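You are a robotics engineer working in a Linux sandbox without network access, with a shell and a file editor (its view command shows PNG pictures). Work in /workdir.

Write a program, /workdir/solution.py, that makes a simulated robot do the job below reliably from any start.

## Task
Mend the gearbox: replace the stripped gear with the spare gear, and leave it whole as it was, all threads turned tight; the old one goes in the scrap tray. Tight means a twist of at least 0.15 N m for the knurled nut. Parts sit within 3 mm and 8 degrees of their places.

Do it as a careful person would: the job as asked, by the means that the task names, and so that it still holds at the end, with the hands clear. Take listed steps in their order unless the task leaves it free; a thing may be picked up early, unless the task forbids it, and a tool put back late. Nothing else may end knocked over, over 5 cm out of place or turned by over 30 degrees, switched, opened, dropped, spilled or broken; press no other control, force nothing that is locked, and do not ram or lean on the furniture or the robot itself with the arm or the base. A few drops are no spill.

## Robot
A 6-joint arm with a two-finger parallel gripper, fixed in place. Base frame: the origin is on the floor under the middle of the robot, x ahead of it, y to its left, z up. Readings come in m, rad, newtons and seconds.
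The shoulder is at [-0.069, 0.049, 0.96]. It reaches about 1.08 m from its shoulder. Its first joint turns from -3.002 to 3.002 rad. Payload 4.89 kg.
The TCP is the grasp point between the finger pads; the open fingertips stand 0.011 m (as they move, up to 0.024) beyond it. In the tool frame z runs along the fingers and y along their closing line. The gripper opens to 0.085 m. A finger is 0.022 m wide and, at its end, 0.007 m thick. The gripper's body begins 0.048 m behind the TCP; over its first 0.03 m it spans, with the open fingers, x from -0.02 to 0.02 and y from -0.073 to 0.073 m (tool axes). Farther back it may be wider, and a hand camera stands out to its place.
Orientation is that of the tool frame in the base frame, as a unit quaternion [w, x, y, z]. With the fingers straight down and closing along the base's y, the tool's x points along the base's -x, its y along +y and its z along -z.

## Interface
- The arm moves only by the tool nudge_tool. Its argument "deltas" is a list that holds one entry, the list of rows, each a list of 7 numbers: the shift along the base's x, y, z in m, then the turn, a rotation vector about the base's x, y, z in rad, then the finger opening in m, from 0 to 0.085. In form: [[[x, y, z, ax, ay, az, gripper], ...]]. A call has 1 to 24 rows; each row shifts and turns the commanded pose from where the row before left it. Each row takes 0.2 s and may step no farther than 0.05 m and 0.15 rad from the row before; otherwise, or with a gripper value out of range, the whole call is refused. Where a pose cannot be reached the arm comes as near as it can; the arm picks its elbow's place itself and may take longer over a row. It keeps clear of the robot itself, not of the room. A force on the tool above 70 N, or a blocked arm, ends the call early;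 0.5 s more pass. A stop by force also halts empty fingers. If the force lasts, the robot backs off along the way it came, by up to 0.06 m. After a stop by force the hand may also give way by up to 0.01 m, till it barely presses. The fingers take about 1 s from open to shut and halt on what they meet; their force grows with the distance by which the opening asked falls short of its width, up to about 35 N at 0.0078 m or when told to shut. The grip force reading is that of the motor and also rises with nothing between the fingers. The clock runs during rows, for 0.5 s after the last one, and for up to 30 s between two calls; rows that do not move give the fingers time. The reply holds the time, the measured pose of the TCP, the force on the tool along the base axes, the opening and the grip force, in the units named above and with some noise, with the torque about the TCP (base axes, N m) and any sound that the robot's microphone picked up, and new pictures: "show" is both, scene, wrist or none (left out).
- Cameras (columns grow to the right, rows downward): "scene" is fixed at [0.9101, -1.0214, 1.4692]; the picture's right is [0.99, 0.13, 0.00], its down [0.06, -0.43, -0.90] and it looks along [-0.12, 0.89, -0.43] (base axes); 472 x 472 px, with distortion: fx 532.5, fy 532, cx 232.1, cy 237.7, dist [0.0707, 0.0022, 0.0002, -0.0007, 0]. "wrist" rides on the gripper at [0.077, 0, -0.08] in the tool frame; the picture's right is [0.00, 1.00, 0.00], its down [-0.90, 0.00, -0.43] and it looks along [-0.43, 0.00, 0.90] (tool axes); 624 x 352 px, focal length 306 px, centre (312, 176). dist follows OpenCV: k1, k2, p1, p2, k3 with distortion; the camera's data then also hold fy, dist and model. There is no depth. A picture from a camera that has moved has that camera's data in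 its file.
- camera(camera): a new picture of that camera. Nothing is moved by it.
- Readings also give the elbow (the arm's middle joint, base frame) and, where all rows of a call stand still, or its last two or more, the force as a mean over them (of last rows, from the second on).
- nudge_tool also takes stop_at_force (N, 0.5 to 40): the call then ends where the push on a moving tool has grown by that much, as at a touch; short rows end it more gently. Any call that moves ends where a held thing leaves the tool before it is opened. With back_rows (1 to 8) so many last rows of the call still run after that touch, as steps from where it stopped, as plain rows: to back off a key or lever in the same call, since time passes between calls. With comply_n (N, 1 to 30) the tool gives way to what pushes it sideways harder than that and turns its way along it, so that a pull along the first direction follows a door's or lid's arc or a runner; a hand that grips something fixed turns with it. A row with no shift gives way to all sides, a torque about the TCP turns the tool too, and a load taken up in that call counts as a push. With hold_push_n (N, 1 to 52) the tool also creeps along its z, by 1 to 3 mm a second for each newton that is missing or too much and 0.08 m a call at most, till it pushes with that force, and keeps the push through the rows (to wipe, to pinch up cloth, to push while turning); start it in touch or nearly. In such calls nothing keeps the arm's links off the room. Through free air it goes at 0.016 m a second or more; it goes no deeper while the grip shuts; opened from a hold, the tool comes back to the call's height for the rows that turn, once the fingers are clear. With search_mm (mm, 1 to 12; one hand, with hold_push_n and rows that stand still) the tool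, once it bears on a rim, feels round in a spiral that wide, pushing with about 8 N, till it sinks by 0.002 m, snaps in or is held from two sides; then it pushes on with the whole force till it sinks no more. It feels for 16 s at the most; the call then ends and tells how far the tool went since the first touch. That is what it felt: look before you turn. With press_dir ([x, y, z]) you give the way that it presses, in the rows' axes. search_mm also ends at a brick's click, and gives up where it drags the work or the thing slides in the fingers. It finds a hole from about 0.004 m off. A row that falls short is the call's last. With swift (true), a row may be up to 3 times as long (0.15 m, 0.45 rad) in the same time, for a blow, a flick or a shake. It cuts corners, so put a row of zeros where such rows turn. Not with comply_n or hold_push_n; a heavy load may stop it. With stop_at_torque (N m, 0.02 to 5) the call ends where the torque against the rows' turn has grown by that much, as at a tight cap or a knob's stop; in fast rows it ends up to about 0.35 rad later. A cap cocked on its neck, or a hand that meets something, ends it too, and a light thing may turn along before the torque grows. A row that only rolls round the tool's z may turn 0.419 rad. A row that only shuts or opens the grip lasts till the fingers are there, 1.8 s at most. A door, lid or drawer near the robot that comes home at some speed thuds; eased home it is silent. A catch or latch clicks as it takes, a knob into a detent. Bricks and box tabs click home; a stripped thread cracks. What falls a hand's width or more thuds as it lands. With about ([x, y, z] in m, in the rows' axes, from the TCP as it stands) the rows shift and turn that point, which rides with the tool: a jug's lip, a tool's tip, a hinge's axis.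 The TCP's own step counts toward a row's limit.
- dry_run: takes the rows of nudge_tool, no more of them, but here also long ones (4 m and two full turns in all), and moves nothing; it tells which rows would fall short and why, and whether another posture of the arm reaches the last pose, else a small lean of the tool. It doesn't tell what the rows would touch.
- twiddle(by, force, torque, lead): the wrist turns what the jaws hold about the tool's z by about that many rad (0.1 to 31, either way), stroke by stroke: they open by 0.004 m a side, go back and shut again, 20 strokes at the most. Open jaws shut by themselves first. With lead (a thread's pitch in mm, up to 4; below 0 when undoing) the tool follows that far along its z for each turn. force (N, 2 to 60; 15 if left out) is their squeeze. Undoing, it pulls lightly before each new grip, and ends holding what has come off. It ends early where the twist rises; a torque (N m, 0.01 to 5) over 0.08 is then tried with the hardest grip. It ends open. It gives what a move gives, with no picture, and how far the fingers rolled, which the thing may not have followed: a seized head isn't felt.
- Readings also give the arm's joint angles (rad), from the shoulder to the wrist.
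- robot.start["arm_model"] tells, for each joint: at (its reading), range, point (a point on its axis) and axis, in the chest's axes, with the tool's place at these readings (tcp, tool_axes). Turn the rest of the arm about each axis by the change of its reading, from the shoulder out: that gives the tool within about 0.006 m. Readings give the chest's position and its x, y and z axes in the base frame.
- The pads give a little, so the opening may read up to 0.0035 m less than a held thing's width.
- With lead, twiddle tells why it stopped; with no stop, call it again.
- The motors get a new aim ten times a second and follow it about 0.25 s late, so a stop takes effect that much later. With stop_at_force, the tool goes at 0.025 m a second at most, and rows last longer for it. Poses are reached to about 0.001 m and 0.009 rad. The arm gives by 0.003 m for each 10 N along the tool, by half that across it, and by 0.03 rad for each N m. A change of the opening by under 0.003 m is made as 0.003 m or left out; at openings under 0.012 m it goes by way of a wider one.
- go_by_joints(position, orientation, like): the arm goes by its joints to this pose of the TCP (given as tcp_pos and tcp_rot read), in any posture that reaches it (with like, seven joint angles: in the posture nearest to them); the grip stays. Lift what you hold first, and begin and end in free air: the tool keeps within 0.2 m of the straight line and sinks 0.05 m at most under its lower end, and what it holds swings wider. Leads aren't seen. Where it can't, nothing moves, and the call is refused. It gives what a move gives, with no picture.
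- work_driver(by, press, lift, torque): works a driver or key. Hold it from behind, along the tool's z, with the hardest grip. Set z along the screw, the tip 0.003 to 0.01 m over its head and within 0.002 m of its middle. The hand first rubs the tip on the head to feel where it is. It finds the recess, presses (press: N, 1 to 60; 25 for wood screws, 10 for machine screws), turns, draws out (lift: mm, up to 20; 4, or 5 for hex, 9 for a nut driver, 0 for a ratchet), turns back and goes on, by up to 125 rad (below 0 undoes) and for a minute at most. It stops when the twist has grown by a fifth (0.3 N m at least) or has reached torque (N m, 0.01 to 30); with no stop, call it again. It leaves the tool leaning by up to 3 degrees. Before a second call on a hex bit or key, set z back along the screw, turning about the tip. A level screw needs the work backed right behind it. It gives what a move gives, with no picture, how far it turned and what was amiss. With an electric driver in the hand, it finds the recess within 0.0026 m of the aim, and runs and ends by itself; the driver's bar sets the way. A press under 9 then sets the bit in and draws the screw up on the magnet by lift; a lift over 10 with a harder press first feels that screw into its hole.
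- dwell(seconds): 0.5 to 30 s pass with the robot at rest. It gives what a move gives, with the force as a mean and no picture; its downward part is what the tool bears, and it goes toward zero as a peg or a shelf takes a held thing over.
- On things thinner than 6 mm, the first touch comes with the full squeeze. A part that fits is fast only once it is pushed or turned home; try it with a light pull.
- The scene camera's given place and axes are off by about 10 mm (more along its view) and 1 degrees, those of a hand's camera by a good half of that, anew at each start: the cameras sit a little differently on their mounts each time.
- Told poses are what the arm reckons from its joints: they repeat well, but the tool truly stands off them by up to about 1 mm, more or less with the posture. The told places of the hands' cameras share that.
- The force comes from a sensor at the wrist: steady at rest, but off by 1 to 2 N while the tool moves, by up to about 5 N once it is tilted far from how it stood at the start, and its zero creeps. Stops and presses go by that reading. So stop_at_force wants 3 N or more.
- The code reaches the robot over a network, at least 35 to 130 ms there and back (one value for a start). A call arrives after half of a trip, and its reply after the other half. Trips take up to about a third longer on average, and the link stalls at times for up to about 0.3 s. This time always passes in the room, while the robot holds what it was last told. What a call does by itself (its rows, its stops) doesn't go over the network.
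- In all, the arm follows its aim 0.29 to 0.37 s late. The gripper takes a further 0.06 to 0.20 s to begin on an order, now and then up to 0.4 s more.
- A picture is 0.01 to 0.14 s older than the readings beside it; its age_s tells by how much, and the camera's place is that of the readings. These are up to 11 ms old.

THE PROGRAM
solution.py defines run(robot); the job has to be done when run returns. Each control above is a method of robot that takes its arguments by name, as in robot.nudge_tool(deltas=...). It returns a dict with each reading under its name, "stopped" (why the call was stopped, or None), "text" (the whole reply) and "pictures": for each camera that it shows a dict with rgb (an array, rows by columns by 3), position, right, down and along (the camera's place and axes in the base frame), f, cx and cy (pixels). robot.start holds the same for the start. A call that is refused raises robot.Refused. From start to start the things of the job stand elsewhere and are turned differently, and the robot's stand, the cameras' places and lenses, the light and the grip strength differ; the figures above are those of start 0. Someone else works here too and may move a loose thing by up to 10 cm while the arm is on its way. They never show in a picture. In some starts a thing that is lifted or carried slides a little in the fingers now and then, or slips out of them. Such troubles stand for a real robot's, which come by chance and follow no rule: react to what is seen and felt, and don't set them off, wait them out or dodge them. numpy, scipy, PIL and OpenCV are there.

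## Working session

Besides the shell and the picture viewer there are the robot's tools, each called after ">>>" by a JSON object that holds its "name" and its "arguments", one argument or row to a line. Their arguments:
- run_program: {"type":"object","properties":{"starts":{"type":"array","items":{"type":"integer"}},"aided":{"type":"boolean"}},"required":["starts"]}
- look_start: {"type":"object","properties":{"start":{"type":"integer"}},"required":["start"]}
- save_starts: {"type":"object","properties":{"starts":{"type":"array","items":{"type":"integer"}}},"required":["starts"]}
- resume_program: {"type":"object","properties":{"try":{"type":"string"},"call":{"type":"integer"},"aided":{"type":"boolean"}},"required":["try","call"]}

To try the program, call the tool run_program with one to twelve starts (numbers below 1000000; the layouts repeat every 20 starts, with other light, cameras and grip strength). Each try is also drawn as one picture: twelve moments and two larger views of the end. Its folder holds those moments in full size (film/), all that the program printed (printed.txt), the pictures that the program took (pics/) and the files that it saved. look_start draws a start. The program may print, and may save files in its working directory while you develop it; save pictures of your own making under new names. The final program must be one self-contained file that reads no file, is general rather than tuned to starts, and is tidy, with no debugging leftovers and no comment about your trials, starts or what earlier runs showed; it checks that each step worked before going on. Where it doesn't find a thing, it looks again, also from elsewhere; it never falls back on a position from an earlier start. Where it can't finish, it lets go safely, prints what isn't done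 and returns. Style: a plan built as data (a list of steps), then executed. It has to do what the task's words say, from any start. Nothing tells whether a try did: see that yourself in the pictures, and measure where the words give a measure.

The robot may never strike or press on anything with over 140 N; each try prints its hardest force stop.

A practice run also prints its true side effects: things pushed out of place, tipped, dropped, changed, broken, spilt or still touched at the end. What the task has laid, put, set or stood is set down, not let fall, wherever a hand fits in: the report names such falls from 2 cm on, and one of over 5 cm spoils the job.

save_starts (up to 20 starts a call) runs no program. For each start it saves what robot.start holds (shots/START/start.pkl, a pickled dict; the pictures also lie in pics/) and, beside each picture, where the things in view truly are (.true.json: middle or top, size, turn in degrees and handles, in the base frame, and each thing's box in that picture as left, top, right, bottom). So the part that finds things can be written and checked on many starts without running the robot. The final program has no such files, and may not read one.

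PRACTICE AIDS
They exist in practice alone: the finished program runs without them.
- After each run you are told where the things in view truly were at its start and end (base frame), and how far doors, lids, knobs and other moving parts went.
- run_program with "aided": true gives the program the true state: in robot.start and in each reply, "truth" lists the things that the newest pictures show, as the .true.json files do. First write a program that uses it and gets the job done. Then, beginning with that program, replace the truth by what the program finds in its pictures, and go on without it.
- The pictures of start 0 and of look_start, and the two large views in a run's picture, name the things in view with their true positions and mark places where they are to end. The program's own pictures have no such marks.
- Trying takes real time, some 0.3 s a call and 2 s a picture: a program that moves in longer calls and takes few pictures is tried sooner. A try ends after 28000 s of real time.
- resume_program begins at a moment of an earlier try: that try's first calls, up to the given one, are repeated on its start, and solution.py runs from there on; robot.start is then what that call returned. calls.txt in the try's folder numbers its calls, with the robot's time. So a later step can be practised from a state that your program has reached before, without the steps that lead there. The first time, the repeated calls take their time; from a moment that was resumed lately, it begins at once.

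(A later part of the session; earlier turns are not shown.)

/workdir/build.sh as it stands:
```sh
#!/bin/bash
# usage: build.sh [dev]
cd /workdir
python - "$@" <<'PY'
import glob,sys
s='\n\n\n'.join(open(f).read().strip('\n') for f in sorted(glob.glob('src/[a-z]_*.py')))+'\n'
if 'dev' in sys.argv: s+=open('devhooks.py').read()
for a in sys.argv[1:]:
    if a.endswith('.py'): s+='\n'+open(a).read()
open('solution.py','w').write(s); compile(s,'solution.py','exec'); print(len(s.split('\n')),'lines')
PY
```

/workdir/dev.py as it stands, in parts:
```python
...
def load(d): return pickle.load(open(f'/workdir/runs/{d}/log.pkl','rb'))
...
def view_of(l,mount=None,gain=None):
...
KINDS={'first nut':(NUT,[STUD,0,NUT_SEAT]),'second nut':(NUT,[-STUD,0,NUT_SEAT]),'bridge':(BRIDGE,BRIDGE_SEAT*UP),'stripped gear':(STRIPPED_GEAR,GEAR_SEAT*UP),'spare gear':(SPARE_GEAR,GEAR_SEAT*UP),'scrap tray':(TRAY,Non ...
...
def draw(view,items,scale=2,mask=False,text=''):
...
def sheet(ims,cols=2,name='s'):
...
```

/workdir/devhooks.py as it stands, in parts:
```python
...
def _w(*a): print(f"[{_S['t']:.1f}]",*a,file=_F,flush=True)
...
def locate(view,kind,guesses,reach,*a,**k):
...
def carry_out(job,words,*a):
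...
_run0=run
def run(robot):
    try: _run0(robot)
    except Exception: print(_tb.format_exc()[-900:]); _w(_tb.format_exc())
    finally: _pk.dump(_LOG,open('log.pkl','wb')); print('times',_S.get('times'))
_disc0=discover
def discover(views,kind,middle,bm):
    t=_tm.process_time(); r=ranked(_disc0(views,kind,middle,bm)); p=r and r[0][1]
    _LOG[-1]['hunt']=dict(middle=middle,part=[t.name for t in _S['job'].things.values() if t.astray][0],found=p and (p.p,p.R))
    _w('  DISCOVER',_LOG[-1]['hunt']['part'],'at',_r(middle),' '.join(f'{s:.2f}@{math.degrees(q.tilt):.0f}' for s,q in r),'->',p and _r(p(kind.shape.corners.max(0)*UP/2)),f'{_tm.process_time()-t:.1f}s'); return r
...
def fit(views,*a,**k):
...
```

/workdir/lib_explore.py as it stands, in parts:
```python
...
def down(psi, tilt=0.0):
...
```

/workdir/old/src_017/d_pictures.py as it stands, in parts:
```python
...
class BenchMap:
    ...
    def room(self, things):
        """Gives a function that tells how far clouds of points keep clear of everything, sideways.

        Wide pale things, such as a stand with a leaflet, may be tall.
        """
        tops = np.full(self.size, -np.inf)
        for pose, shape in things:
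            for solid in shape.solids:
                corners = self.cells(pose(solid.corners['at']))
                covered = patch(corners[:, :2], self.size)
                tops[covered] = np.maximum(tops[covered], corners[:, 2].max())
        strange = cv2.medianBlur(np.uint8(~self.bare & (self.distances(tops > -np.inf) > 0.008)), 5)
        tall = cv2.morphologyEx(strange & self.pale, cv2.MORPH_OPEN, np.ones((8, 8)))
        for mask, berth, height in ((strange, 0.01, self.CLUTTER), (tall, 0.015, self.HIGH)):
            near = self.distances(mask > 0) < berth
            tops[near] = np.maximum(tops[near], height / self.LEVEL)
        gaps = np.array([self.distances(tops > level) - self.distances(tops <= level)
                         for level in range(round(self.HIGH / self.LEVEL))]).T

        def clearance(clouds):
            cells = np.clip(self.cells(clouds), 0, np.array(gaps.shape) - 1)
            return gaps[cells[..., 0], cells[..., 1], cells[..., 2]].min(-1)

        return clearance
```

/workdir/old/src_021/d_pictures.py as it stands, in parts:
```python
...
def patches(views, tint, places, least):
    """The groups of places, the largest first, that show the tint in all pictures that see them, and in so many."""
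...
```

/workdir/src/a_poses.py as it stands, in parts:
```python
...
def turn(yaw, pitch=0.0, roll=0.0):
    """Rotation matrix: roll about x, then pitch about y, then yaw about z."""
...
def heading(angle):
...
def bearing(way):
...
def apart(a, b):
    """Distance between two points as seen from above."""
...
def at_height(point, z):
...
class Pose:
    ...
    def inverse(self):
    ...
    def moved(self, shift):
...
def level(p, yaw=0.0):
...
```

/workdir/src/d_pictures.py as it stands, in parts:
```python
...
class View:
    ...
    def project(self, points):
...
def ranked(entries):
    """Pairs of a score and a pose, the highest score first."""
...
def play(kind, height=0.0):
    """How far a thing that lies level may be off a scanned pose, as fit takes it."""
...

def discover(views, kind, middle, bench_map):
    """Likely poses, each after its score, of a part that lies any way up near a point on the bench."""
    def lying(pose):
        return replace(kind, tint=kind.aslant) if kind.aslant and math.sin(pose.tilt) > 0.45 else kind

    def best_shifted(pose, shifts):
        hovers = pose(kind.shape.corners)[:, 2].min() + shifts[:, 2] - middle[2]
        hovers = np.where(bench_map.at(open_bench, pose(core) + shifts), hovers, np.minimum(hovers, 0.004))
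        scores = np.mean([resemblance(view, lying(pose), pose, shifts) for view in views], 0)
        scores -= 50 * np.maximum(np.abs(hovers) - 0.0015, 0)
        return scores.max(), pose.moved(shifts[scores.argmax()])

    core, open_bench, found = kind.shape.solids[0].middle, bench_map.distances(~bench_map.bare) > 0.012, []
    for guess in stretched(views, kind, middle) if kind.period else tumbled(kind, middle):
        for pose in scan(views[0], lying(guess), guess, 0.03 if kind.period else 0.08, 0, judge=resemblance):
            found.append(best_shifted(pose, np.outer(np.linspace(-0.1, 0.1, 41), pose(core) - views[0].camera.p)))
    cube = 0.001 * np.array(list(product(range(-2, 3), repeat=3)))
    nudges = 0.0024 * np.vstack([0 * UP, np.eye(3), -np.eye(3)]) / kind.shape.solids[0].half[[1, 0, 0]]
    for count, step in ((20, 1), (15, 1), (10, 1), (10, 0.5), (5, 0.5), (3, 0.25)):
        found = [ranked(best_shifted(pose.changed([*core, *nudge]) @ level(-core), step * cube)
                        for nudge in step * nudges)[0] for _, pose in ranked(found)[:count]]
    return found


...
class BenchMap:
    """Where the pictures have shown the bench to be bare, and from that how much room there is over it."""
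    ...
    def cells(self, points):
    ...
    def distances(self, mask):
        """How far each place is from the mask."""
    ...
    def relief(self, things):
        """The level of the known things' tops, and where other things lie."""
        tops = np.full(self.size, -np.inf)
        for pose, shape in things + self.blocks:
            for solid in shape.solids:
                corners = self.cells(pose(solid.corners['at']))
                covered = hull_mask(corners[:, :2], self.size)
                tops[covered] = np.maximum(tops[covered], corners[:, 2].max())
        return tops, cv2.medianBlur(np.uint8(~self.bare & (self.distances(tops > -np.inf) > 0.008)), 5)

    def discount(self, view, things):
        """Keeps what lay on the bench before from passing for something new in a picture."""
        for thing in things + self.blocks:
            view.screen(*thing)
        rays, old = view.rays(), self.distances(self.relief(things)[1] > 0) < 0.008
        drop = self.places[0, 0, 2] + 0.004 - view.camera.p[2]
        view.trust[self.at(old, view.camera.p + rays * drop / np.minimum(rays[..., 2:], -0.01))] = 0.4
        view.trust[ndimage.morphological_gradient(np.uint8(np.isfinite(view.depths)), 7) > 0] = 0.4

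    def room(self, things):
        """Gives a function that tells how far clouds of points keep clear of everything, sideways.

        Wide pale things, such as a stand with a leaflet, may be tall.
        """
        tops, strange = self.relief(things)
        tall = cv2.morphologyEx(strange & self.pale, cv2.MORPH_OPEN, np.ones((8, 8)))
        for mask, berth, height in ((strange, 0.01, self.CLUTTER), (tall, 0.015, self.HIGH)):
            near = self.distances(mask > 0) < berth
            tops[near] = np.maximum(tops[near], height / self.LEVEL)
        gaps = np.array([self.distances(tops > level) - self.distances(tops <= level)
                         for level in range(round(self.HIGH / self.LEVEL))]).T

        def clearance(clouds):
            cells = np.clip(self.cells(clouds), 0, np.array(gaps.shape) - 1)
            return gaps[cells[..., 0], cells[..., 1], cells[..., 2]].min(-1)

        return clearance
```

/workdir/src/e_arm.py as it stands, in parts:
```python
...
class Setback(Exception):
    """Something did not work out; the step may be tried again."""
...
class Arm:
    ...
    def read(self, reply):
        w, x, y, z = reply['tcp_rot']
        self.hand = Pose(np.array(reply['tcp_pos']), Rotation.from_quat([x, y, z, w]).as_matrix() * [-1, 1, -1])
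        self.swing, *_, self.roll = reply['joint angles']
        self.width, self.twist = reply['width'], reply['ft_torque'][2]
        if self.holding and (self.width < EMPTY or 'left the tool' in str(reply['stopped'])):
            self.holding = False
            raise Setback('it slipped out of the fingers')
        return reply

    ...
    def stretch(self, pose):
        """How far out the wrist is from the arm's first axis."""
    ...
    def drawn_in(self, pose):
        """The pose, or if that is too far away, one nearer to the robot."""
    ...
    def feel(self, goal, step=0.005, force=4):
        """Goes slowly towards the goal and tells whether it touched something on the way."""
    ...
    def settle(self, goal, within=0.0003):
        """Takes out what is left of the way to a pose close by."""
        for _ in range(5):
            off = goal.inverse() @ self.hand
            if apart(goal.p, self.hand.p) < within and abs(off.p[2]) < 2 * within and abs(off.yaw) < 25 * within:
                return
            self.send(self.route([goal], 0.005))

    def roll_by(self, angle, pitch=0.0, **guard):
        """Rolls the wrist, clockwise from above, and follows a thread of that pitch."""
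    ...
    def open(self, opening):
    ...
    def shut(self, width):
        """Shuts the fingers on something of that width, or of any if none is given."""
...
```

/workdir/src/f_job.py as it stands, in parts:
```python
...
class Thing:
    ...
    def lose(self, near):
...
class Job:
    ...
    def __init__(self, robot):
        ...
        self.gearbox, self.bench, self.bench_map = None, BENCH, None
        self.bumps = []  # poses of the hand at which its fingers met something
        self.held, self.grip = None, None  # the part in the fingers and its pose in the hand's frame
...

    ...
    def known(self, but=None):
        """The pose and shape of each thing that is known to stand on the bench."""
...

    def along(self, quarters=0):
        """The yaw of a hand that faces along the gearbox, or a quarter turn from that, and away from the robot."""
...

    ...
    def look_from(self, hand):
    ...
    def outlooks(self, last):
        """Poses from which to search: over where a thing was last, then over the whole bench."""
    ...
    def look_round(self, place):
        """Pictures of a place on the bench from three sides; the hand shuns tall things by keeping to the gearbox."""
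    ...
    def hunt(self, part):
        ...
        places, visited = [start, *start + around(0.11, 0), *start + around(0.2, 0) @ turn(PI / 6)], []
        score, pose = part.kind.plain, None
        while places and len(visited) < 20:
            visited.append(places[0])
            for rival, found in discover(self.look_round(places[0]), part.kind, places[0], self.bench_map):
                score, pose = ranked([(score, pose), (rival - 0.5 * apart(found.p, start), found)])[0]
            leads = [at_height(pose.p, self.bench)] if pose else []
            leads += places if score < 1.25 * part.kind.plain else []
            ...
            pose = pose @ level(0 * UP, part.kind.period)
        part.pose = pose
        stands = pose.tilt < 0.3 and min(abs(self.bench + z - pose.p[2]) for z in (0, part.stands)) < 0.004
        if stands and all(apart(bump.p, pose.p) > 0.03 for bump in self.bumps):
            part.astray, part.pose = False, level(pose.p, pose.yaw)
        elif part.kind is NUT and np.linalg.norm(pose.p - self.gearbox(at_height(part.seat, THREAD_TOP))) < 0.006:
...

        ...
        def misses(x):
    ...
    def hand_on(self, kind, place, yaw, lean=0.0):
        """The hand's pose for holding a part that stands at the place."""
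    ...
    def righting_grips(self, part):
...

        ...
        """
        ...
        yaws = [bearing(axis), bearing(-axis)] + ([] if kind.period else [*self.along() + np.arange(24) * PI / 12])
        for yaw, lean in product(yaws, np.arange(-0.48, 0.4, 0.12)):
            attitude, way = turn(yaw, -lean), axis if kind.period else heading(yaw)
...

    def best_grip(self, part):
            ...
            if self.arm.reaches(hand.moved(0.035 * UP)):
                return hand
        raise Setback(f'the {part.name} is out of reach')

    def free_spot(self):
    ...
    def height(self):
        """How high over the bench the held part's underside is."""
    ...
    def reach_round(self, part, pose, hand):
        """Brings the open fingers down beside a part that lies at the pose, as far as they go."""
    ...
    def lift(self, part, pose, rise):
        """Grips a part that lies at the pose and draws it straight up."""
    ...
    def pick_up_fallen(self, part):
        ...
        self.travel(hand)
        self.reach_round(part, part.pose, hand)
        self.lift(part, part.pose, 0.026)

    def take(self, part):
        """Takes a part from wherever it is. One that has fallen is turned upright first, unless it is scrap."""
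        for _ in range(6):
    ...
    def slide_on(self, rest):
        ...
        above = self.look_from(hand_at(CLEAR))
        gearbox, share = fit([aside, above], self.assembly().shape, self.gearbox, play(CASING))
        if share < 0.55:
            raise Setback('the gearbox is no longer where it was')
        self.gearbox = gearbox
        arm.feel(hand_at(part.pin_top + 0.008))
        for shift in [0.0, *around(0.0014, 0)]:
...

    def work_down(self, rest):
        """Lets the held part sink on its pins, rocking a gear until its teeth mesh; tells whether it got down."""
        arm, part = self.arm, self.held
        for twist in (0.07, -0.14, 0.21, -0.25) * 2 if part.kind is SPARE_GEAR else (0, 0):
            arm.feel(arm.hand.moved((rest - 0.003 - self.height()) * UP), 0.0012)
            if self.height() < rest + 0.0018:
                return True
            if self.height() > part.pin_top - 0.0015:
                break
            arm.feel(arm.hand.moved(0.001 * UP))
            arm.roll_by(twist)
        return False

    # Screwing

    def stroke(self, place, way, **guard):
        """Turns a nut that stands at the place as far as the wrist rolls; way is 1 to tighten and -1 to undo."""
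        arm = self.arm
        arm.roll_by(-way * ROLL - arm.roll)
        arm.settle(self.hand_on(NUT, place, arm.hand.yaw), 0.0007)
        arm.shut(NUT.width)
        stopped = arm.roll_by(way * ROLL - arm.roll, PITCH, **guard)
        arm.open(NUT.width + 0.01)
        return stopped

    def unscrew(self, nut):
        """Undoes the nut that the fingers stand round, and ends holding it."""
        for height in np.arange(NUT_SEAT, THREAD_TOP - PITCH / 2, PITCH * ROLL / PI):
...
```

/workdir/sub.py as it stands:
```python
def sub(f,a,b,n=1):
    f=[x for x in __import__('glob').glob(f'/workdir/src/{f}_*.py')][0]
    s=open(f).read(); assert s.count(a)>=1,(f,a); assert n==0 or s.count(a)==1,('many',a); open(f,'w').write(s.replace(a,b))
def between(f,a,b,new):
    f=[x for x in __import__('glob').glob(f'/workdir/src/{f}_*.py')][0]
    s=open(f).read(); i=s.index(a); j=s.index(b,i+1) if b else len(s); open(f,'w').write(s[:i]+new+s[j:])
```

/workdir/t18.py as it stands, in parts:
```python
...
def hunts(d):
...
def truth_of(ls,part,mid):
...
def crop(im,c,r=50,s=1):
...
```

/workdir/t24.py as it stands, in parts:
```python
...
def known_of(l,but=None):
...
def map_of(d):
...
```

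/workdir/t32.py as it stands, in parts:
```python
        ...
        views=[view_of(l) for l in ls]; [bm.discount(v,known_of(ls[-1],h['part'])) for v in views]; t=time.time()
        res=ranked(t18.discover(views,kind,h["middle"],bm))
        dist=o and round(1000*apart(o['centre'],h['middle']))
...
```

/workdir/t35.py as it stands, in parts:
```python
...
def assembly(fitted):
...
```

```bash
cd /workdir && python - <<'E'
from sub import *
# false alarm
sub('f','''        gearbox, share = fit([aside, above], self.assembly().shape, self.gearbox, play(CASING))
        if share < 0.55:
            raise Setback('the gearbox is no longer where it was')
        self.gearbox = gearbox
''','''        if not locate(above, self.assembly(), [self.gearbox], 0.003):
            raise Setback('the gearbox is no longer where it was')
        self.gearbox, _ = fit([aside, above], self.assembly().shape, self.gearbox, play(CASING))
''')
# binding gear
between('f','    def work_down(self, rest):','    # Screwing','''    def work_down(self, rest):
        """Lets the held part sink on its pins, rocking a gear until its teeth mesh; tells whether it got down."""
        arm, part = self.arm, self.held
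        for count, twist in enumerate((0.07, -0.14, 0.21, -0.25) * 3 if part.kind is SPARE_GEAR else (0, 0)):
            arm.feel(arm.hand.moved((rest - 0.003 - self.height()) * UP), 0.0012)
            if self.height() < rest + 0.0018:
                return True
            if self.height() > part.pin_top - 0.0015:
                break
            arm.feel(arm.hand.moved(0.001 * UP))
            if count % 4 == 2 and self.height() < part.pin_top - 0.006:
                self.grip_anew()
            arm.roll_by(twist)
        return False

    def grip_anew(self):
        """Eases the grip on a gear that binds on its axle, so that it comes square, and follows it down."""
        arm, part = self.arm, self.held
        hand = self.hand_on(part.kind, self.gearbox(part.seat), arm.hand.yaw)
        arm.open(part.kind.width + 0.008)
        arm.settle(Pose(at_height(hand.p, arm.hand.p[2] + 0.002), hand.R), 0.0005)
        if arm.feel(hand, 0.0012):
            arm.feel(arm.hand.moved(0.002 * UP))
        self.grip = level(-(TIP + part.kind.tips) * UP)
        arm.shut(part.kind.width)

''')
# settle
sub('e',"self.width, self.twist = reply['width'], reply['ft_torque'][2]","self.width, self.push, self.twist = reply['width'], reply['force'][2], reply['ft_torque'][2]")
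sub('e','''        """Takes out what is left of the way to a pose close by."""
        for _ in range(5):
''','''        """Takes out what is left of the way to a pose close by, but keeps just over anything that it bears on."""
        free = self.push
        for _ in range(5):
            if self.push > free + 2.5:
                goal = Pose(at_height(goal.p, self.hand.p[2] + 0.0015), goal.R)
''')
sub('f','''        part.pose = pose
        self.reach_round(part, pose, pose @ grip)
''','''        part.pose = pose = pose.moved(max(self.bench - pose.p[2], 0) * UP)
        self.reach_round(part, pose, pose @ grip)
''')
# nothing lies inside a known thing
sub('d','def discover(views, kind, middle, bench_map):\n    """Likely poses, each after its score, of a part that lies any way up near a point on the bench."""',
 'def discover(views, kind, middle, bench_map, things):\n    """Likely poses, each after its score, of a part that lies any way up near a point, and not in a known thing."""')
sub('d','''        hovers = pose(kind.shape.corners)[:, 2].min() + shifts[:, 2] - middle[2]
        hovers = np.where(bench_map.at(open_bench, pose(core) + shifts), hovers, np.minimum(hovers, 0.004))
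''','''        cores, hovers = pose(core) + shifts, pose(kind.shape.corners)[:, 2].min() + shifts[:, 2] - middle[2]
        hovers = np.where(bench_map.at(open_bench, cores), hovers, np.minimum(hovers, 0.004))
''')
sub('d','''        scores -= 50 * np.maximum(np.abs(hovers) - 0.0015, 0)
''','''        scores -= 50 * np.maximum(np.abs(hovers) - 0.0015, 0)
        scores -= bench_map.at(tops, cores) > bench_map.cells(cores)[:, 2]
''')
sub('d','''    core, open_bench, found = kind.shape.solids[0].middle, bench_map.distances(~bench_map.bare) > 0.012, []
''','''    open_bench, (tops, _) = bench_map.distances(~bench_map.bare) > 0.012, bench_map.relief(things)
    core, found = kind.shape.solids[0].middle, []
''')
sub('d','''        for pose, shape in things + self.blocks:
            for solid in shape.solids:
                corners = self.cells''','''        for pose, shape in things:
            for solid in shape.solids:
                corners = self.cells''')
sub('d','self.distances(self.relief(things)[1] > 0)','self.distances(self.relief(things + self.blocks)[1] > 0)')
sub('d','tops, strange = self.relief(things)','tops, strange = self.relief(things + self.blocks)')
sub('f','''            for rival, found in discover(self.look_round(places[0]), part.kind, places[0], self.bench_map):
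''','''            views = self.look_round(places[0])
            for rival, found in discover(views, part.kind, places[0], self.bench_map, self.known()):
''')
# far parts
sub('f','''        if stands and all(apart(bump.p, pose.p) > 0.03 for bump in self.bumps):
''','''        handy = self.arm.stretch(level(pose.p)) < self.reach + 0.1
        if stands and handy and all(apart(bump.p, pose.p) > 0.03 for bump in self.bumps):
''')
sub('f','np.arange(-0.48, 0.4, 0.12)','np.arange(-0.96, 0.65, 0.12)')
sub('f','''                return hand
        raise Setback(f'the {part.name} is out of reach')''','''                return hand
        part.astray = True
        raise Setback(f'the {part.name} is out of reach')''')
between('g','def run(robot):',None,'''def run(robot):
    job, left = Job(robot), list(PLAN)
    while left and carry_out(job, *left[0]):
        del left[0]
    if left and carry_out(job, *left[-1]):
        del left[-1]
    print(f"Not done: {'; '.join(words for words, *_ in left)}." if left else 'The gearbox is mended.')
''')
E
sed -i 's/def discover(views,kind,middle,bm):/def discover(views,kind,middle,bm,th):/; s/_disc0(views,kind,middle,bm)/_disc0(views,kind,middle,bm,th)/' devhooks.py
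sed -i 's/t18.discover(views,kind,h\["middle"\],bm)/t18.discover(views,kind,h["middle"],bm,known_of(ls[-1],h["part"]))/' t32.py
./build.sh dev; timeout 500 python t32.py 028_start112 028_start114; for d in runs/02[0-3]_*; do grep -l "DISCOVER spare" $d/dev.txt; done
```

```text
1550 lines
28_start112 0 spare gear dist 153 tilt 0 false 0.77@162 err 195 [703. 381. 806.] 23
28_start112 1 spare gear dist 299 tilt 0 false 1.43@2 err 298 [580. 421. 759.] 21
28_start114 0 spare gear dist 96 tilt 0 TRUE 1.43@4 err 2 [1016.  439.  762.] 22
runs/021_start96/dev.txt
runs/022_start93/dev.txt
runs/023_start107/dev.txt
runs/023_start108/dev.txtgrep: runs/020_start81/dev.txt: No such file or directory
```

```bash
cd /workdir && python - <<'E'
from sub import *
sub('d','''        cores, hovers = pose(core) + shifts, pose(kind.shape.corners)[:, 2].min() + shifts[:, 2] - middle[2]
        hovers = np.where(bench_map.at(open_bench, cores), hovers, np.minimum(hovers, 0.004))
''','''        inside = pose([solid.middle for solid in kind.shape.solids])[:, None] + shifts
        hovers = pose(kind.shape.corners)[:, 2].min() + shifts[:, 2] - middle[2]
        hovers = np.where(bench_map.at(open_bench, inside[0]), hovers, np.minimum(hovers, 0.004))
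''')
sub('d','''        scores -= bench_map.at(tops, cores) > bench_map.cells(cores)[:, 2]
''','''        scores -= (bench_map.at(tops, inside) > bench_map.cells(inside)[..., 2]).any(0)
''')
E
cat > t36.py <<'E'
from t24 import *
import t18
part=int(sys.argv[1]); n=0
for d in sorted(os.path.basename(x) for x in glob.glob('runs/02[1238]_*')):
    if not os.path.exists(f'runs/{d}/log.pkl'): continue
    bm=None
    for k,(i,ls,h) in enumerate(hunts(d)):
        l=ls[-1]; g=Pose(*l['gearbox'])
        if 'bridge' in l['fitted'] or apart(h['middle'],g.p)>0.07: continue
        n+=1
        if n%2!=part: continue
        bm=bm or map_of(d); th=known_of(l,h['part'])
        views=[view_of(l) for l in ls]; [bm.discount(v,th) for v in views]
        res=ranked(t18.discover(views,SPARE_GEAR,h["middle"],bm,th)); o=truth_of(ls,'spare gear',h['middle'])
        if not res: print(d,k,'none'); continue
        s,p=res[0]; c=p(0.011*UP)
        print(d,k,h['part'],f'{s:.2f}@{math.degrees(p.tilt):.0f}',(1000*g.inverse()(c)).round(),'spare at',o and (1000*g.inverse()(o['centre'])).round(),flush=True)
E
(timeout 560 python t36.py 0 > tmp/a.txt & timeout 560 python t36.py 1 > tmp/b.txt; wait; cat tmp/a.txt tmp/b.txt)
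```

```text
021_start81 10 stripped gear 0.52@174 [23. -8. 56.] spare at [210. -28.  21.]
021_start96 10 bridge 0.58@164 [-6.  4. 60.] spare at [ 0.  1. 51.]
022_start81 1 bridge 0.31@143 [17. -2. 56.] spare at [211. -29.  21.]
022_start81 5 bridge 0.28@46 [15.  4. 56.] spare at [211. -29.  21.]
022_start81 9 bridge 0.26@145 [31. -2. 65.] spare at [211. -29.  21.]
022_start84 11 stripped gear 0.48@154 [21.  0. 58.] spare at [146. -38.  21.]
022_start93 7 spare gear 1.28@146 [78. 64. 14.] spare at [78. 64. 14.]
022_start99 6 stripped gear 0.47@169 [17. -1. 58.] spare at [ 141. -129.   23.]
021_start81 4 stripped gear 0.45@176 [19. -6. 57.] spare at [210. -28.  21.]
021_start96 5 stripped gear 0.49@161 [-31.   6.  58.] spare at [-125. -235.   23.]
022_start81 0 bridge 0.26@146 [17. -0. 56.] spare at [211. -29.  21.]
022_start81 3 bridge 0.27@97 [27. -1. 60.] spare at [211. -29.  21.]
022_start81 7 bridge 0.25@147 [31. -3. 64.] spare at [211. -29.  21.]
022_start81 10 bridge 0.28@97 [25. -4. 60.] spare at [211. -29.  21.]
022_start93 6 bridge 0.29@96 [28.  0. 60.] spare at [161.  31.  22.]
022_start99 3 bridge 0.35@100 [22. -2. 60.] spare at [ 141. -130.   23.]
028_start112 0 spare gear 0.59@155 [27. -8. 60.] spare at [218.   3.  12.]
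```

```bash
cd /workdir && diff -ru old/src_028 src | grep -v "^ " | cut -c1-150; ./build.sh dev; awk 'length>120{print FILENAME": "FNR}' src/*.py
```

```text
diff -ru old/src_028/d_pictures.py src/d_pictures.py
--- old/src_028/d_pictures.py	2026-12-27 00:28:35.332883686 +0000
+++ src/d_pictures.py	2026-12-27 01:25:50.380753342 +0000
@@ -248,19 +248,22 @@
-def discover(views, kind, middle, bench_map):
-    """Likely poses, each after its score, of a part that lies any way up near a point on the bench."""
+def discover(views, kind, middle, bench_map, things):
+    """Likely poses, each after its score, of a part that lies any way up near a point, and not in a known thing."""
+        inside = pose([solid.middle for solid in kind.shape.solids])[:, None] + shifts
-        hovers = np.where(bench_map.at(open_bench, pose(core) + shifts), hovers, np.minimum(hovers, 0.004))
+        hovers = np.where(bench_map.at(open_bench, inside[0]), hovers, np.minimum(hovers, 0.004))
+        scores -= (bench_map.at(tops, inside) > bench_map.cells(inside)[..., 2]).any(0)
-    core, open_bench, found = kind.shape.solids[0].middle, bench_map.distances(~bench_map.bare) > 0.012, []
+    open_bench, (tops, _) = bench_map.distances(~bench_map.bare) > 0.012, bench_map.relief(things)
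+    core, found = kind.shape.solids[0].middle, []
@@ -313,7 +316,7 @@
-        for pose, shape in things + self.blocks:
+        for pose, shape in things:
@@ -324,7 +327,7 @@
-        rays, old = view.rays(), self.distances(self.relief(things)[1] > 0) < 0.008
+        rays, old = view.rays(), self.distances(self.relief(things + self.blocks)[1] > 0) < 0.008
@@ -334,7 +337,7 @@
-        tops, strange = self.relief(things)
+        tops, strange = self.relief(things + self.blocks)
diff -ru old/src_028/e_arm.py src/e_arm.py
--- old/src_028/e_arm.py	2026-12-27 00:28:35.332926786 +0000
+++ src/e_arm.py	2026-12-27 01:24:04.868430473 +0000
@@ -28,7 +28,7 @@
-        self.width, self.twist = reply['width'], reply['ft_torque'][2]
+        self.width, self.push, self.twist = reply['width'], reply['force'][2], reply['ft_torque'][2]
@@ -101,8 +101,11 @@
-        """Takes out what is left of the way to a pose close by."""
+        """Takes out what is left of the way to a pose close by, but keeps just over anything that it bears on."""
+        free = self.push
+            if self.push > free + 2.5:
+                goal = Pose(at_height(goal.p, self.hand.p[2] + 0.0015), goal.R)
diff -ru old/src_028/f_job.py src/f_job.py
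--- old/src_028/f_job.py	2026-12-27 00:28:35.332975176 +0000
+++ src/f_job.py	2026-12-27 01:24:04.874783028 +0000
@@ -200,7 +200,8 @@
-            for rival, found in discover(self.look_round(places[0]), part.kind, places[0], self.bench_map):
+            views = self.look_round(places[0])
+            for rival, found in discover(views, part.kind, places[0], self.bench_map, self.known()):
@@ -212,7 +213,8 @@
-        if stands and all(apart(bump.p, pose.p) > 0.03 for bump in self.bumps):
+        handy = self.arm.stretch(level(pose.p)) < self.reach + 0.1
+        if stands and handy and all(apart(bump.p, pose.p) > 0.03 for bump in self.bumps):
@@ -287,7 +289,7 @@
-        for yaw, lean in product(yaws, np.arange(-0.48, 0.4, 0.12)):
+        for yaw, lean in product(yaws, np.arange(-0.96, 0.65, 0.12)):
@@ -310,6 +312,7 @@
+        part.astray = True
@@ -405,7 +408,7 @@
-        part.pose = pose
+        part.pose = pose = pose.moved(max(self.bench - pose.p[2], 0) * UP)
@@ -458,10 +461,9 @@
-        gearbox, share = fit([aside, above], self.assembly().shape, self.gearbox, play(CASING))
-        if share < 0.55:
+        if not locate(above, self.assembly(), [self.gearbox], 0.003):
-        self.gearbox = gearbox
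+        self.gearbox, _ = fit([aside, above], self.assembly().shape, self.gearbox, play(CASING))
@@ -473,16 +475,29 @@
-        for twist in (0.07, -0.14, 0.21, -0.25) * 2 if part.kind is SPARE_GEAR else (0, 0):
+        for count, twist in enumerate((0.07, -0.14, 0.21, -0.25) * 3 if part.kind is SPARE_GEAR else (0, 0)):
+            if count % 4 == 2 and self.height() < part.pin_top - 0.006:
+                self.grip_anew()
+    def grip_anew(self):
+        """Eases the grip on a gear that binds on its axle, so that it comes square, and follows it down."""
+        arm, part = self.arm, self.held
+        hand = self.hand_on(part.kind, self.gearbox(part.seat), arm.hand.yaw)
+        arm.open(part.kind.width + 0.008)
+        arm.settle(Pose(at_height(hand.p, arm.hand.p[2] + 0.002), hand.R), 0.0005)
+        if arm.feel(hand, 0.0012):
+            arm.feel(arm.hand.moved(0.002 * UP))
+        self.grip = level(-(TIP + part.kind.tips) * UP)
+        arm.shut(part.kind.width)
+
diff -ru old/src_028/g_plan.py src/g_plan.py
--- old/src_028/g_plan.py	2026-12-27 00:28:35.333019336 +0000
+++ src/g_plan.py	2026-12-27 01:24:04.875473758 +0000
@@ -32,10 +32,9 @@
-    job = Job(robot)
-    for done, step in enumerate(PLAN):
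-        if not carry_out(job, *step):
-            carry_out(job, *PLAN[-1])
-            print('Not done:', '; '.join(words for words, *_ in PLAN[done:]) + '.')
-            return
-    print('The gearbox is mended.')
+    job, left = Job(robot), list(PLAN)
+    while left and carry_out(job, *left[0]):
+        del left[0]
+    if left and carry_out(job, *left[-1]):
+        del left[-1]
+    print(f"Not done: {'; '.join(words for words, *_ in left)}." if left else 'The gearbox is mended.')
1551 lines
```

```bash
cd /workdir && grep -c DISCOVER runs/023_*/dev.txt runs/022_*/dev.txt; (timeout 550 python t32.py $(ls runs | grep 023_) 028_start114 > tmp/a.txt 2>&1 & timeout 550 python t32.py 022_start84 022_start93 022_start99 > tmp/b.txt 2>&1; wait; cat tmp/a.txt tmp/b.txt)
```

```text
runs/023_start100/dev.txt:0
runs/023_start101/dev.txt:0
runs/023_start102/dev.txt:0
runs/023_start103/dev.txt:0
runs/023_start104/dev.txt:0
runs/023_start105/dev.txt:1
runs/023_start106/dev.txt:2
runs/023_start107/dev.txt:5
runs/023_start108/dev.txt:1
runs/023_start109/dev.txt:2
runs/023_start110/dev.txt:1
runs/023_start111/dev.txt:0
runs/022_start81/dev.txt:11
runs/022_start84/dev.txt:20
runs/022_start87/dev.txt:12
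runs/022_start90/dev.txt:25
runs/022_start93/dev.txt:18
runs/022_start99/dev.txt:8
23_start105 0 bridge dist 3 tilt 0 TRUE 2.04@4 err 2 [536. 603. 753.] 7
23_start106 0 first nut dist 16 tilt 0 TRUE 1.22@20 err 2 [727. 228. 758.] 19
23_start106 1 first nut dist 6 tilt 0 TRUE 1.41@2 err 2 [763. 234. 759.] 22
23_start107 0 spare gear dist 36 tilt 7 TRUE 0.53@7 err 2 [860. 247. 776.] 23
23_start107 1 spare gear dist 1 tilt 0 TRUE 1.68@1 err 1 [818. 331. 761.] 22
23_start107 2 second nut dist 40 tilt 180 TRUE 1.37@176 err 2 [576. 473. 758.] 12
23_start107 3 second nut dist 5 tilt 90 TRUE 0.58@87 err 1 [613. 511. 761.] 12
23_start107 4 second nut dist 3 tilt 0 TRUE 1.34@15 err 3 [618. 509. 758.] 13
23_start108 0 spare gear dist 43 tilt 0 TRUE 1.68@2 err 2 [850. 295. 759.] 24
23_start109 0 bridge dist 63 tilt 180 TRUE 2.06@2 err 1 [768. 255. 754.] 7
23_start109 1 bridge dist 0 tilt 180 TRUE 2.03@4 err 0 [768. 256. 754.] 7
23_start110 0 second nut dist 17 tilt 0 TRUE 0.88@16 err 4 [613. 586. 832.] 14
28_start114 0 spare gear dist 96 tilt 0 TRUE 1.43@4 err 2 [1016.  439.  762.] 20
22_start84 0 first nut dist 80 tilt 180 TRUE 1.54@168 err 2 [823. 279. 759.] 22
22_start84 1 first nut dist 6 tilt 90 TRUE 0.68@90 err 1 [601. 418. 761.] 17
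22_start84 2 first nut dist 2 tilt 0 TRUE 1.37@12 err 2 [587. 452. 758.] 17
22_start84 3 second nut dist 4 tilt 180 TRUE 1.43@179 err 2 [614. 436. 759.] 19
22_start84 4 second nut dist 5 tilt 90 TRUE 0.65@95 err 2 [548. 434. 761.] 15
22_start84 5 second nut dist 5 tilt 0 TRUE 1.35@10 err 2 [547. 453. 759.] 13
22_start84 6 stripped gear dist 115 tilt 0 false 0.51@39 err 17 [708. 552. 764.] 36
22_start84 7 stripped gear dist 155 tilt 0 false 0.38@41 err 150 [847. 645. 765.] 30
22_start84 8 stripped gear dist 140 tilt 0 false 0.45@69 err 148 [847. 640. 770.] 35
22_start84 9 stripped gear dist 136 tilt 0 false 0.50@147 err 133 [748. 691. 762.] 35
22_start84 10 stripped gear dist 201 tilt 0 false 0.36@61 err 187 [536. 552. 768.] 34
22_start84 11 stripped gear dist 124 tilt 0 false 0.37@44 err 16 [717. 547. 765.] 29
22_start84 12 stripped gear dist 264 tilt 0 false 0.12@19 err 214 [715. 347. 761.] 27
22_start84 13 stripped gear dist 136 tilt 0 false 0.45@139 err 132 [746. 691. 762.] 32
22_start84 14 stripped gear dist 201 tilt 0 false 0.38@60 err 188 [535. 552. 769.] 33
22_start84 15 stripped gear dist 298 tilt 0 false 0.35@78 err 317 [527. 811. 769.] 35
22_start84 16 stripped gear dist 368 tilt 0 false 0.39@144 err 313 [536. 812. 762.] 33
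22_start84 17 stripped gear dist 381 tilt 0 false 0.39@142 err 313 [535. 812. 762.] 33
```

```bash
cd /workdir && grep DISCOVER runs/023_start107/dev.txt | cut -c1-150; cat > t37.py <<'E'
from t24 import *
import t18
ims=[]
for a in sys.argv[2:]:
    d,k=a.split(':'); k=int(k); bm=map_of(d)
    i,ls,h=hunts(d)[k]; o=truth_of(ls,h['part'],h['middle']); kind=KINDS[h['part']][0]; th=known_of(ls[-1],h['part'])
    views=[view_of(l) for l in ls]; [bm.discount(v,th) for v in views]
    res=ranked(t18.discover(views,kind,h["middle"],bm,th)); p=res[0][1]
    print(a,h['part'],o and (o['centre'],o['tilt']),'->',p(0.011*UP)*1000,' '.join(f'{s:.2f}@{math.degrees(q.tilt):.0f}' for s,q in res),flush=True)
    for v in views:
        im=draw(v,[(kind.shape,p)],2); t=cv2.resize(v.trust,None,fx=2,fy=2,interpolation=0)<1
        im[cv2.morphologyEx(np.uint8(t),cv2.MORPH_GRADIENT,np.ones((2,2)))>0]=(255,0,255)
        ims.append(crop(im,v.project(p(kind.shape.solids[0].middle)),75,2))
sheet(ims,6,sys.argv[1])
E
(timeout 500 python t37.py s1 022_start84:6 022_start84:8 022_start84:9 022_start84:10 & timeout 500 python t37.py s2 022_start84:15 022_start84:16; wait); python - <<'E'
import cv2,numpy as np
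cv2.imwrite('/workdir/tmp/s.png',np.vstack([cv2.imread(f'/workdir/tmp/s{i}.png') for i in (1,2)]))
E
```

```text
[363.0]   DISCOVER spare gear at [829.5, 269.2, 750.3] 1.31@8 1.30@8 1.29@7 -> [859.2, 247.4, 775.7] 20.4s
[429.2]   DISCOVER spare gear at [817.8, 330.9, 750.3] 1.68@1 1.67@0 1.67@4 -> [817.6, 330.6, 760.8] 17.7s
[694.4]   DISCOVER second nut at [580.8, 432.3, 750.3] 1.37@176 1.36@177 1.36@173 -> [576.3, 473.4, 758.4] 12.3s
[761.0]   DISCOVER second nut at [617.5, 507.8, 750.3] 0.58@87 0.58@84 0.58@84 -> [613.3, 511.1, 761.4] 10.9s
[824.6]   DISCOVER second nut at [614.8, 509.2, 750.3] 1.34@15 1.33@8 1.33@10 -> [617.7, 509.4, 758.3] 11.0s
022_start84:6 stripped gear ([0.722, 0.561, 0.761], 0) -> [708.13 551.61 764.48] 0.51@39 0.48@39 0.47@38
022_start84:15 stripped gear ([0.722, 0.561, 0.761], 0) -> [527.11 810.54 768.8 ] 0.35@78 0.34@144 0.34@142
022_start84:8 stripped gear ([0.722, 0.561, 0.761], 0) -> [846.7  639.53 770.31] 0.45@69 0.43@111 0.41@73
022_start84:16 stripped gear ([0.722, 0.561, 0.761], 0) -> [535.74 812.44 761.62] 0.39@144 0.36@69 0.34@149
022_start84:9 stripped gear ([0.722, 0.561, 0.761], 0) -> [748.41 690.87 761.73] 0.50@147 0.46@143 0.40@39
022_start84:10 stripped gear ([0.722, 0.561, 0.761], 0) -> [535.8  552.25 767.63] 0.36@61 0.15@48 0.15@46
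```

View /workdir/tmp/s.png

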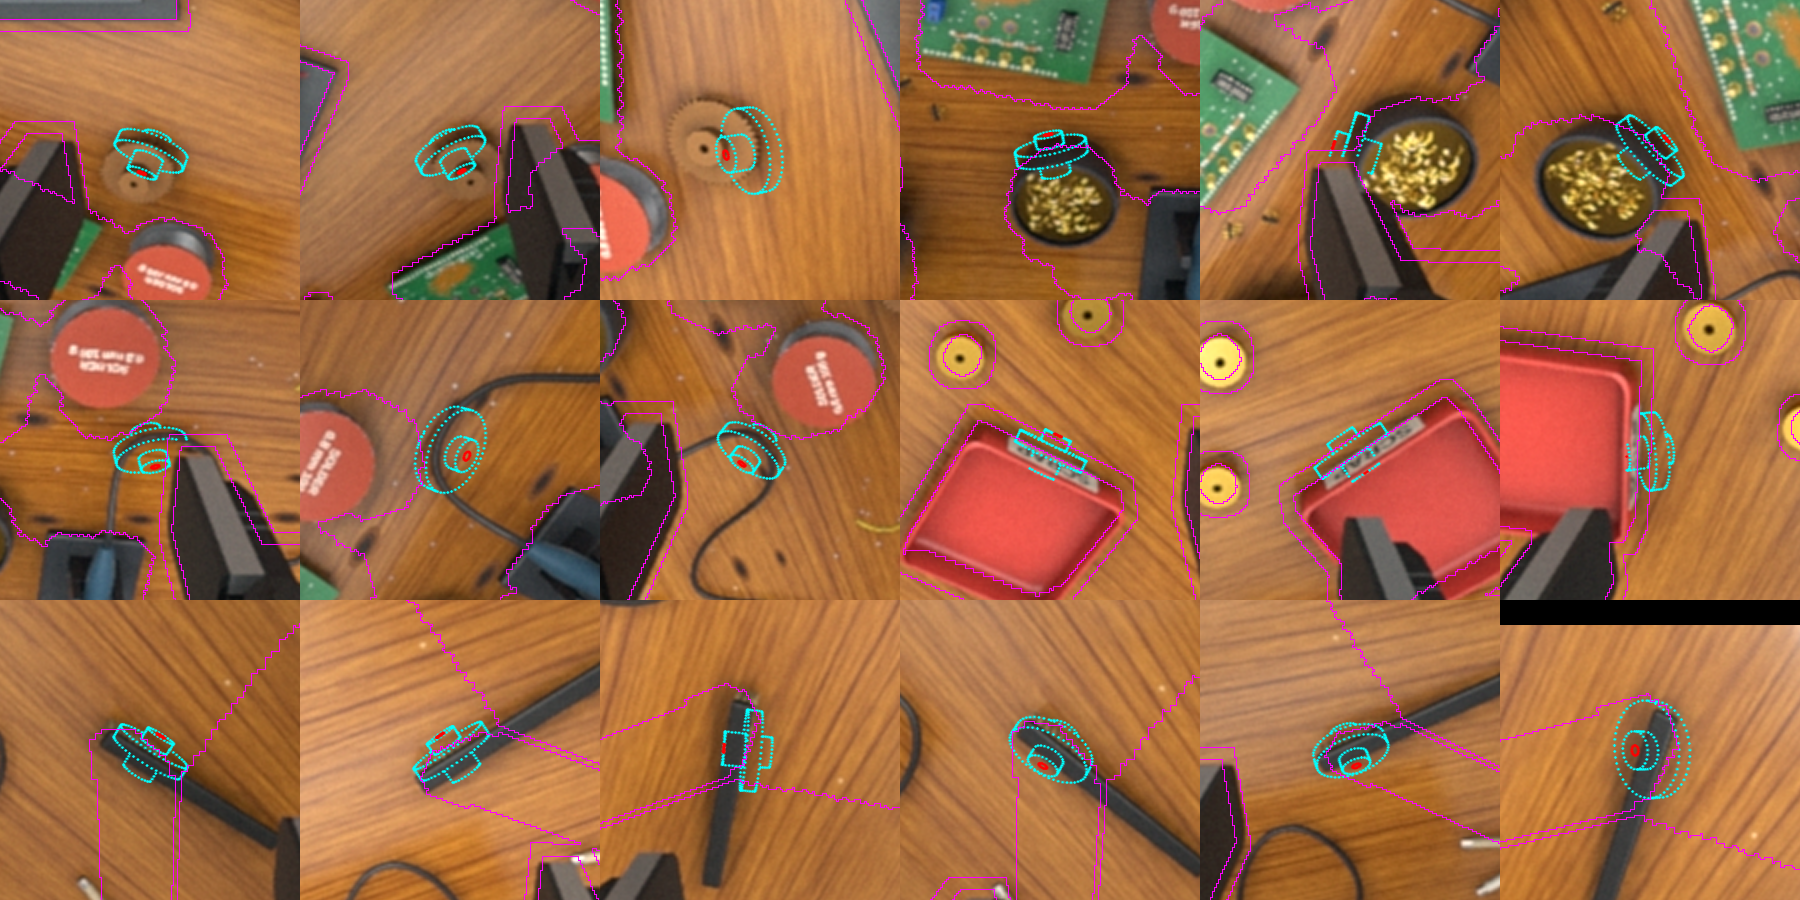

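```bash
cd /workdir && cat > t38.py <<'E'
from t24 import *
import t18
part=int(sys.argv[1]); n=0
for d in sorted(os.path.basename(x) for x in glob.glob('runs/0*')):
    if not os.path.exists(f'runs/{d}/log.pkl') or int(d[:3])<18: continue
    bm=None; seen=[]
    for k,(i,ls,h) in enumerate(hunts(d)):
        if h['part']!='stripped gear': continue
        o=truth_of(ls,h['part'],h['middle'])
        if not o or apart(o['centre'],h['middle'])>0.075 or any(apart(o['centre'],c)<0.003 for c in seen): continue
        seen.append(o['centre']); n+=1
        if n%2!=part: continue
        bm=bm or map_of(d); th=known_of(ls[-1],h['part'])
        views=[view_of(l) for l in ls]; [bm.discount(v,th) for v in views]
        res=ranked(t18.discover(views,STRIPPED_GEAR,h["middle"],bm,th))
        if not res: print(d,k,'none'); continue
        s,p=res[0]; c=p(0.011*UP)
        print(d,k,'dist',round(1000*apart(o['centre'],h['middle'])),'z',o['centre'][2],'tilt',o['tilt'],f'{s:.2f}@{math.degrees(p.tilt):.0f} err',round(1000*np.linalg.norm(c-o['centre'])),flush=True)
E
(timeout 560 python t38.py 0 > tmp/a.txt 2>&1 & timeout 560 python t38.py 1 > tmp/b.txt 2>&1; wait; cat tmp/a.txt tmp/b.txt)
```

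```text
021_start81 6 dist 51 z 0.763 tilt 140 0.56@150 err 2
021_start96 7 dist 67 z 0.761 tilt 180 0.49@176 err 3
022_start99 6 dist 23 z 0.763 tilt 140 0.61@25 err 2
018_start87 2 dist 17 z 0.761 tilt 0 0.57@7 err 1
021_start87 3 dist 13 z 0.765 tilt 0 1.48@2 err 3
021_start96 8 dist 6 z 0.765 tilt 180 1.20@170 err 4
022_start99 7 dist 7 z 0.767 tilt 140 0.99@26 err 5
```

```bash
cd /workdir && python - <<'E'
from sub import *
sub('d','''        return tops, cv2.medianBlur(np.uint8(~self.bare & (self.distances(tops > -np.inf) > 0.008)), 5)
''','''        return tops, ~self.bare & (self.distances(tops > -np.inf) > 0.008)
''')
sub('d','''        rays, old = view.rays(), self.distances(self.relief(things + self.blocks)[1] > 0) < 0.008
''','''        patches, _ = ndimage.label(self.relief(things + self.blocks)[1], np.ones((3, 3)))
        rays, old = view.rays(), self.distances((patches > 0) & (np.bincount(patches.ravel())[patches] > 12)) < 0.01
''')
sub('d','''        tall = cv2.morphologyEx(strange & self.pale''','''        strange = cv2.medianBlur(np.uint8(strange), 5)
        tall = cv2.morphologyEx(strange & self.pale''')
sub('f','''        score, pose = part.kind.plain, None
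''','''        score, pose = 0.0, None
''')
sub('f','''                score, pose = ranked([(score, pose), (rival - 0.5 * apart(found.p, start), found)])[0]
''','''                rival -= 0.5 * apart(found.p, start)
                if rival > part.kind.plain:
                    score, pose = ranked([(score, pose), (rival * 0.75 ** self.misses(found), found)])[0]
''')
sub('f','''        handy = self.arm.stretch(level(pose.p)) < self.reach + 0.1
        if stands and handy and all(apart(bump.p, pose.p) > 0.03 for bump in self.bumps):
''','''        if stands and not self.misses(pose) and self.arm.stretch(level(pose.p)) < self.reach + 0.1:
''')
sub('f','''    def along(self, quarters=0):''','''    def misses(self, pose):
        """How often the fingers have failed to get hold of something there."""
        return sum(apart(bump.p, pose.p) < 0.03 for bump in self.bumps)

    def along(self, quarters=0):''')
sub('f','# poses of the hand at which its fingers met something','# poses of the hand at which its fingers met something else than a part')
sub('f','''        self.reach_round(part, part.pose, hand)
        self.lift(part, part.pose, 0.026)
''','''        self.reach_round(part, part.pose, hand)
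        self.bumps.append(hand)
        self.lift(part, part.pose, 0.026)
        self.bumps.pop()
''')
E
./build.sh dev; awk 'length>120{print FILENAME": "FNR}' src/*.py
(timeout 570 python t32.py 022_start84:1,4,6,8,9,10,13,15,16 > tmp/a.txt 2>&1 & timeout 570 python t32.py 021_start81:6 021_start96:7 022_start99:6 018_start87:2 023_start107:3 023_start110 023_start106:0 023_start109:0 028_start114 022_start93:7 > tmp/b.txt 2>&1; wait; cat tmp/a.txt tmp/b.txt)
```

```text
1560 lines
22_start84 1 first nut dist 6 tilt 90 TRUE 0.68@90 err 1 [601. 418. 761.] 19
22_start84 4 second nut dist 5 tilt 90 TRUE 0.65@95 err 2 [548. 434. 761.] 15
22_start84 6 stripped gear dist 115 tilt 0 false 0.51@39 err 17 [708. 552. 764.] 35
22_start84 8 stripped gear dist 140 tilt 0 false 0.40@87 err 150 [846. 645. 768.] 35
22_start84 9 stripped gear dist 136 tilt 0 false 0.40@140 err 131 [745. 690. 762.] 32
22_start84 10 stripped gear dist 201 tilt 0 false 0.36@61 err 187 [536. 552. 768.] 36
22_start84 13 stripped gear dist 136 tilt 0 false 0.43@60 err 146 [832. 656. 769.] 34
22_start84 15 stripped gear dist 298 tilt 0 false 0.33@79 err 316 [527. 810. 769.] 40
22_start84 16 stripped gear dist 368 tilt 0 false 0.30@97 err 315 [531. 812. 768.] 40
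21_start81 6 stripped gear dist 51 tilt 140 TRUE 0.56@150 err 2 [696. 705. 762.] 42
21_start96 7 stripped gear dist 67 tilt 180 TRUE 0.48@173 err 2 [781. 655. 759.] 37
22_start99 6 stripped gear dist 23 tilt 140 TRUE 0.61@25 err 2 [619. 583. 763.] 29
18_start87 2 stripped gear dist 17 tilt 0 TRUE 0.57@7 err 1 [608. 478. 760.] 50
23_start107 3 second nut dist 5 tilt 90 TRUE 0.58@87 err 1 [613. 511. 761.] 13
23_start110 0 second nut dist 17 tilt 0 TRUE 0.88@16 err 4 [613. 586. 832.] 14
23_start106 0 first nut dist 16 tilt 0 TRUE 1.22@20 err 2 [727. 228. 758.] 21
23_start109 0 bridge dist 63 tilt 180 TRUE 2.06@2 err 1 [768. 255. 754.] 8
28_start114 0 spare gear dist 96 tilt 0 TRUE 1.39@1 err 2 [1016.  439.  761.] 22
22_start93 7 spare gear dist 50 tilt 140 TRUE 1.28@146 err 1 [722. 375. 763.] 24
```

```bash
cd /workdir && python - <<'E'
from sub import *
sub('f','        self.bumps.pop()\n','        self.bumps.clear()\n')
sub('f','# poses of the hand at which its fingers met something else than a part','# poses of the hand at which its fingers failed to get hold of a part')
E
cat > mkresume.py <<'E'
# mkresume.py RUN LOOK PART STEP : practice code that takes up a try after a slip
from t18 import *
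d,i,part,step=sys.argv[1],int(sys.argv[2]),sys.argv[3],int(sys.argv[4])
L=load(d); l=L[i]; st=pickle.load(open('shots/0/start.pkl','rb'))
mid=[x['hunt']['middle'] for x in L[i:] if 'hunt' in x][0]; o=truth_of(L[i:i+3],part,mid)
sp=[x['poses']['spare gear'][0] for x in L if 'spare gear' in x['poses']][0]
ls=lambda v:np.asarray(v).tolist()
open('resume_x.py','w').write(f'''
def _resume(robot):
    robot.start['arm_model']={{'point':[{ls(st['arm_model']['point'][0])}]}}; robot.start['pictures']={{'scene':{{'position':[0,0,1.5],'along':[0.5,0.5,-0.7]}}}}
    job=Job(robot); A=np.array; _S['job']=job
    job.mount,job.gain,job.bench,job.gearbox=A({ls(l['mount'])}),A({ls(l['gain'])}),{l['bench']},Pose(A({ls(l['gearbox'][0])}),A({ls(l['gearbox'][1])}))
    job.ahead=bearing(job.gearbox.p)
    for n,t in job.things.items(): t.fitted=n in {l['fitted']}
    for n,(p,R) in { {n:(ls(p),ls(R)) for n,(p,R) in l['poses'].items()} }.items(): job.things[n].pose=Pose(A(p),A(R))
    part=job.things[{part!r}]; true=A({ls(o['centre'])}); part.pose=level(at_height(true,job.bench))
    bm=job.bench_map=BenchMap(job.gearbox.p); bm.blocks.append((level(at_height({ls(sp)},job.bench)),BLOCK))
    job.look_from(next(job.outlooks(None)))
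    job.look_from(level(at_height(job.gearbox.p - 0.15 * heading(job.ahead), job.bench + 0.28), job.ahead))
    for q in (0,1,-1): job.look_from(Pose(job.gearbox([0,0,0.2]),turn(job.along(1)+q*PI/2)))
    bm.bare|=np.linalg.norm((bm.places-true)[...,:2],axis=2)<0.035
    job.reach=job.arm.stretch(job.arm.drawn_in(level(at_height(heading(job.ahead), job.bench + 0.08), job.ahead))); _w('REACH',job.reach)
    part.lose(level(A({ls(mid)})))
    print(all(carry_out(job,*s) for s in PLAN[{step}:{step}+1]+PLAN[-1:]))
_run0=_resume
''')
E
python mkresume.py 028_start114 26 "spare gear" 5 && ./build.sh dev resume_x.py; grep " 351.2 s" runs/028_start114/calls.txt; grep -A3 "SETBACK it slipped" runs/028_start112/dev.txt | cut -c1-100; grep -E " 3(59|60|61)\.[0-9] s" runs/028_start112/calls.txt
```

```text
1579 lines
213 351.2 s nudge_tool
[357.6] SETBACK it slipped out of the fingers
[358.8]     open<let_go<recover [728.8, 354.4, 887.2] q7 -0.955 w 0.0141 gf 0.2 F [-0.5, 0.1, -0.4] 
[360.3]     travel<travel<let_go<recover [728.9, 354.4, 914.3] q7 -0.955 w 0.0141 gf 0.0 F [-0.4, 0.
[362.8]     travel<travel<look_from<look_round [698.0, 346.2, 948.8] q7 0.098 w 0.0699 gf 0.0 F [0.2
202 359.0 s dry_run
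203 360.3 s nudge_tool
204 360.5 s dry_run
```

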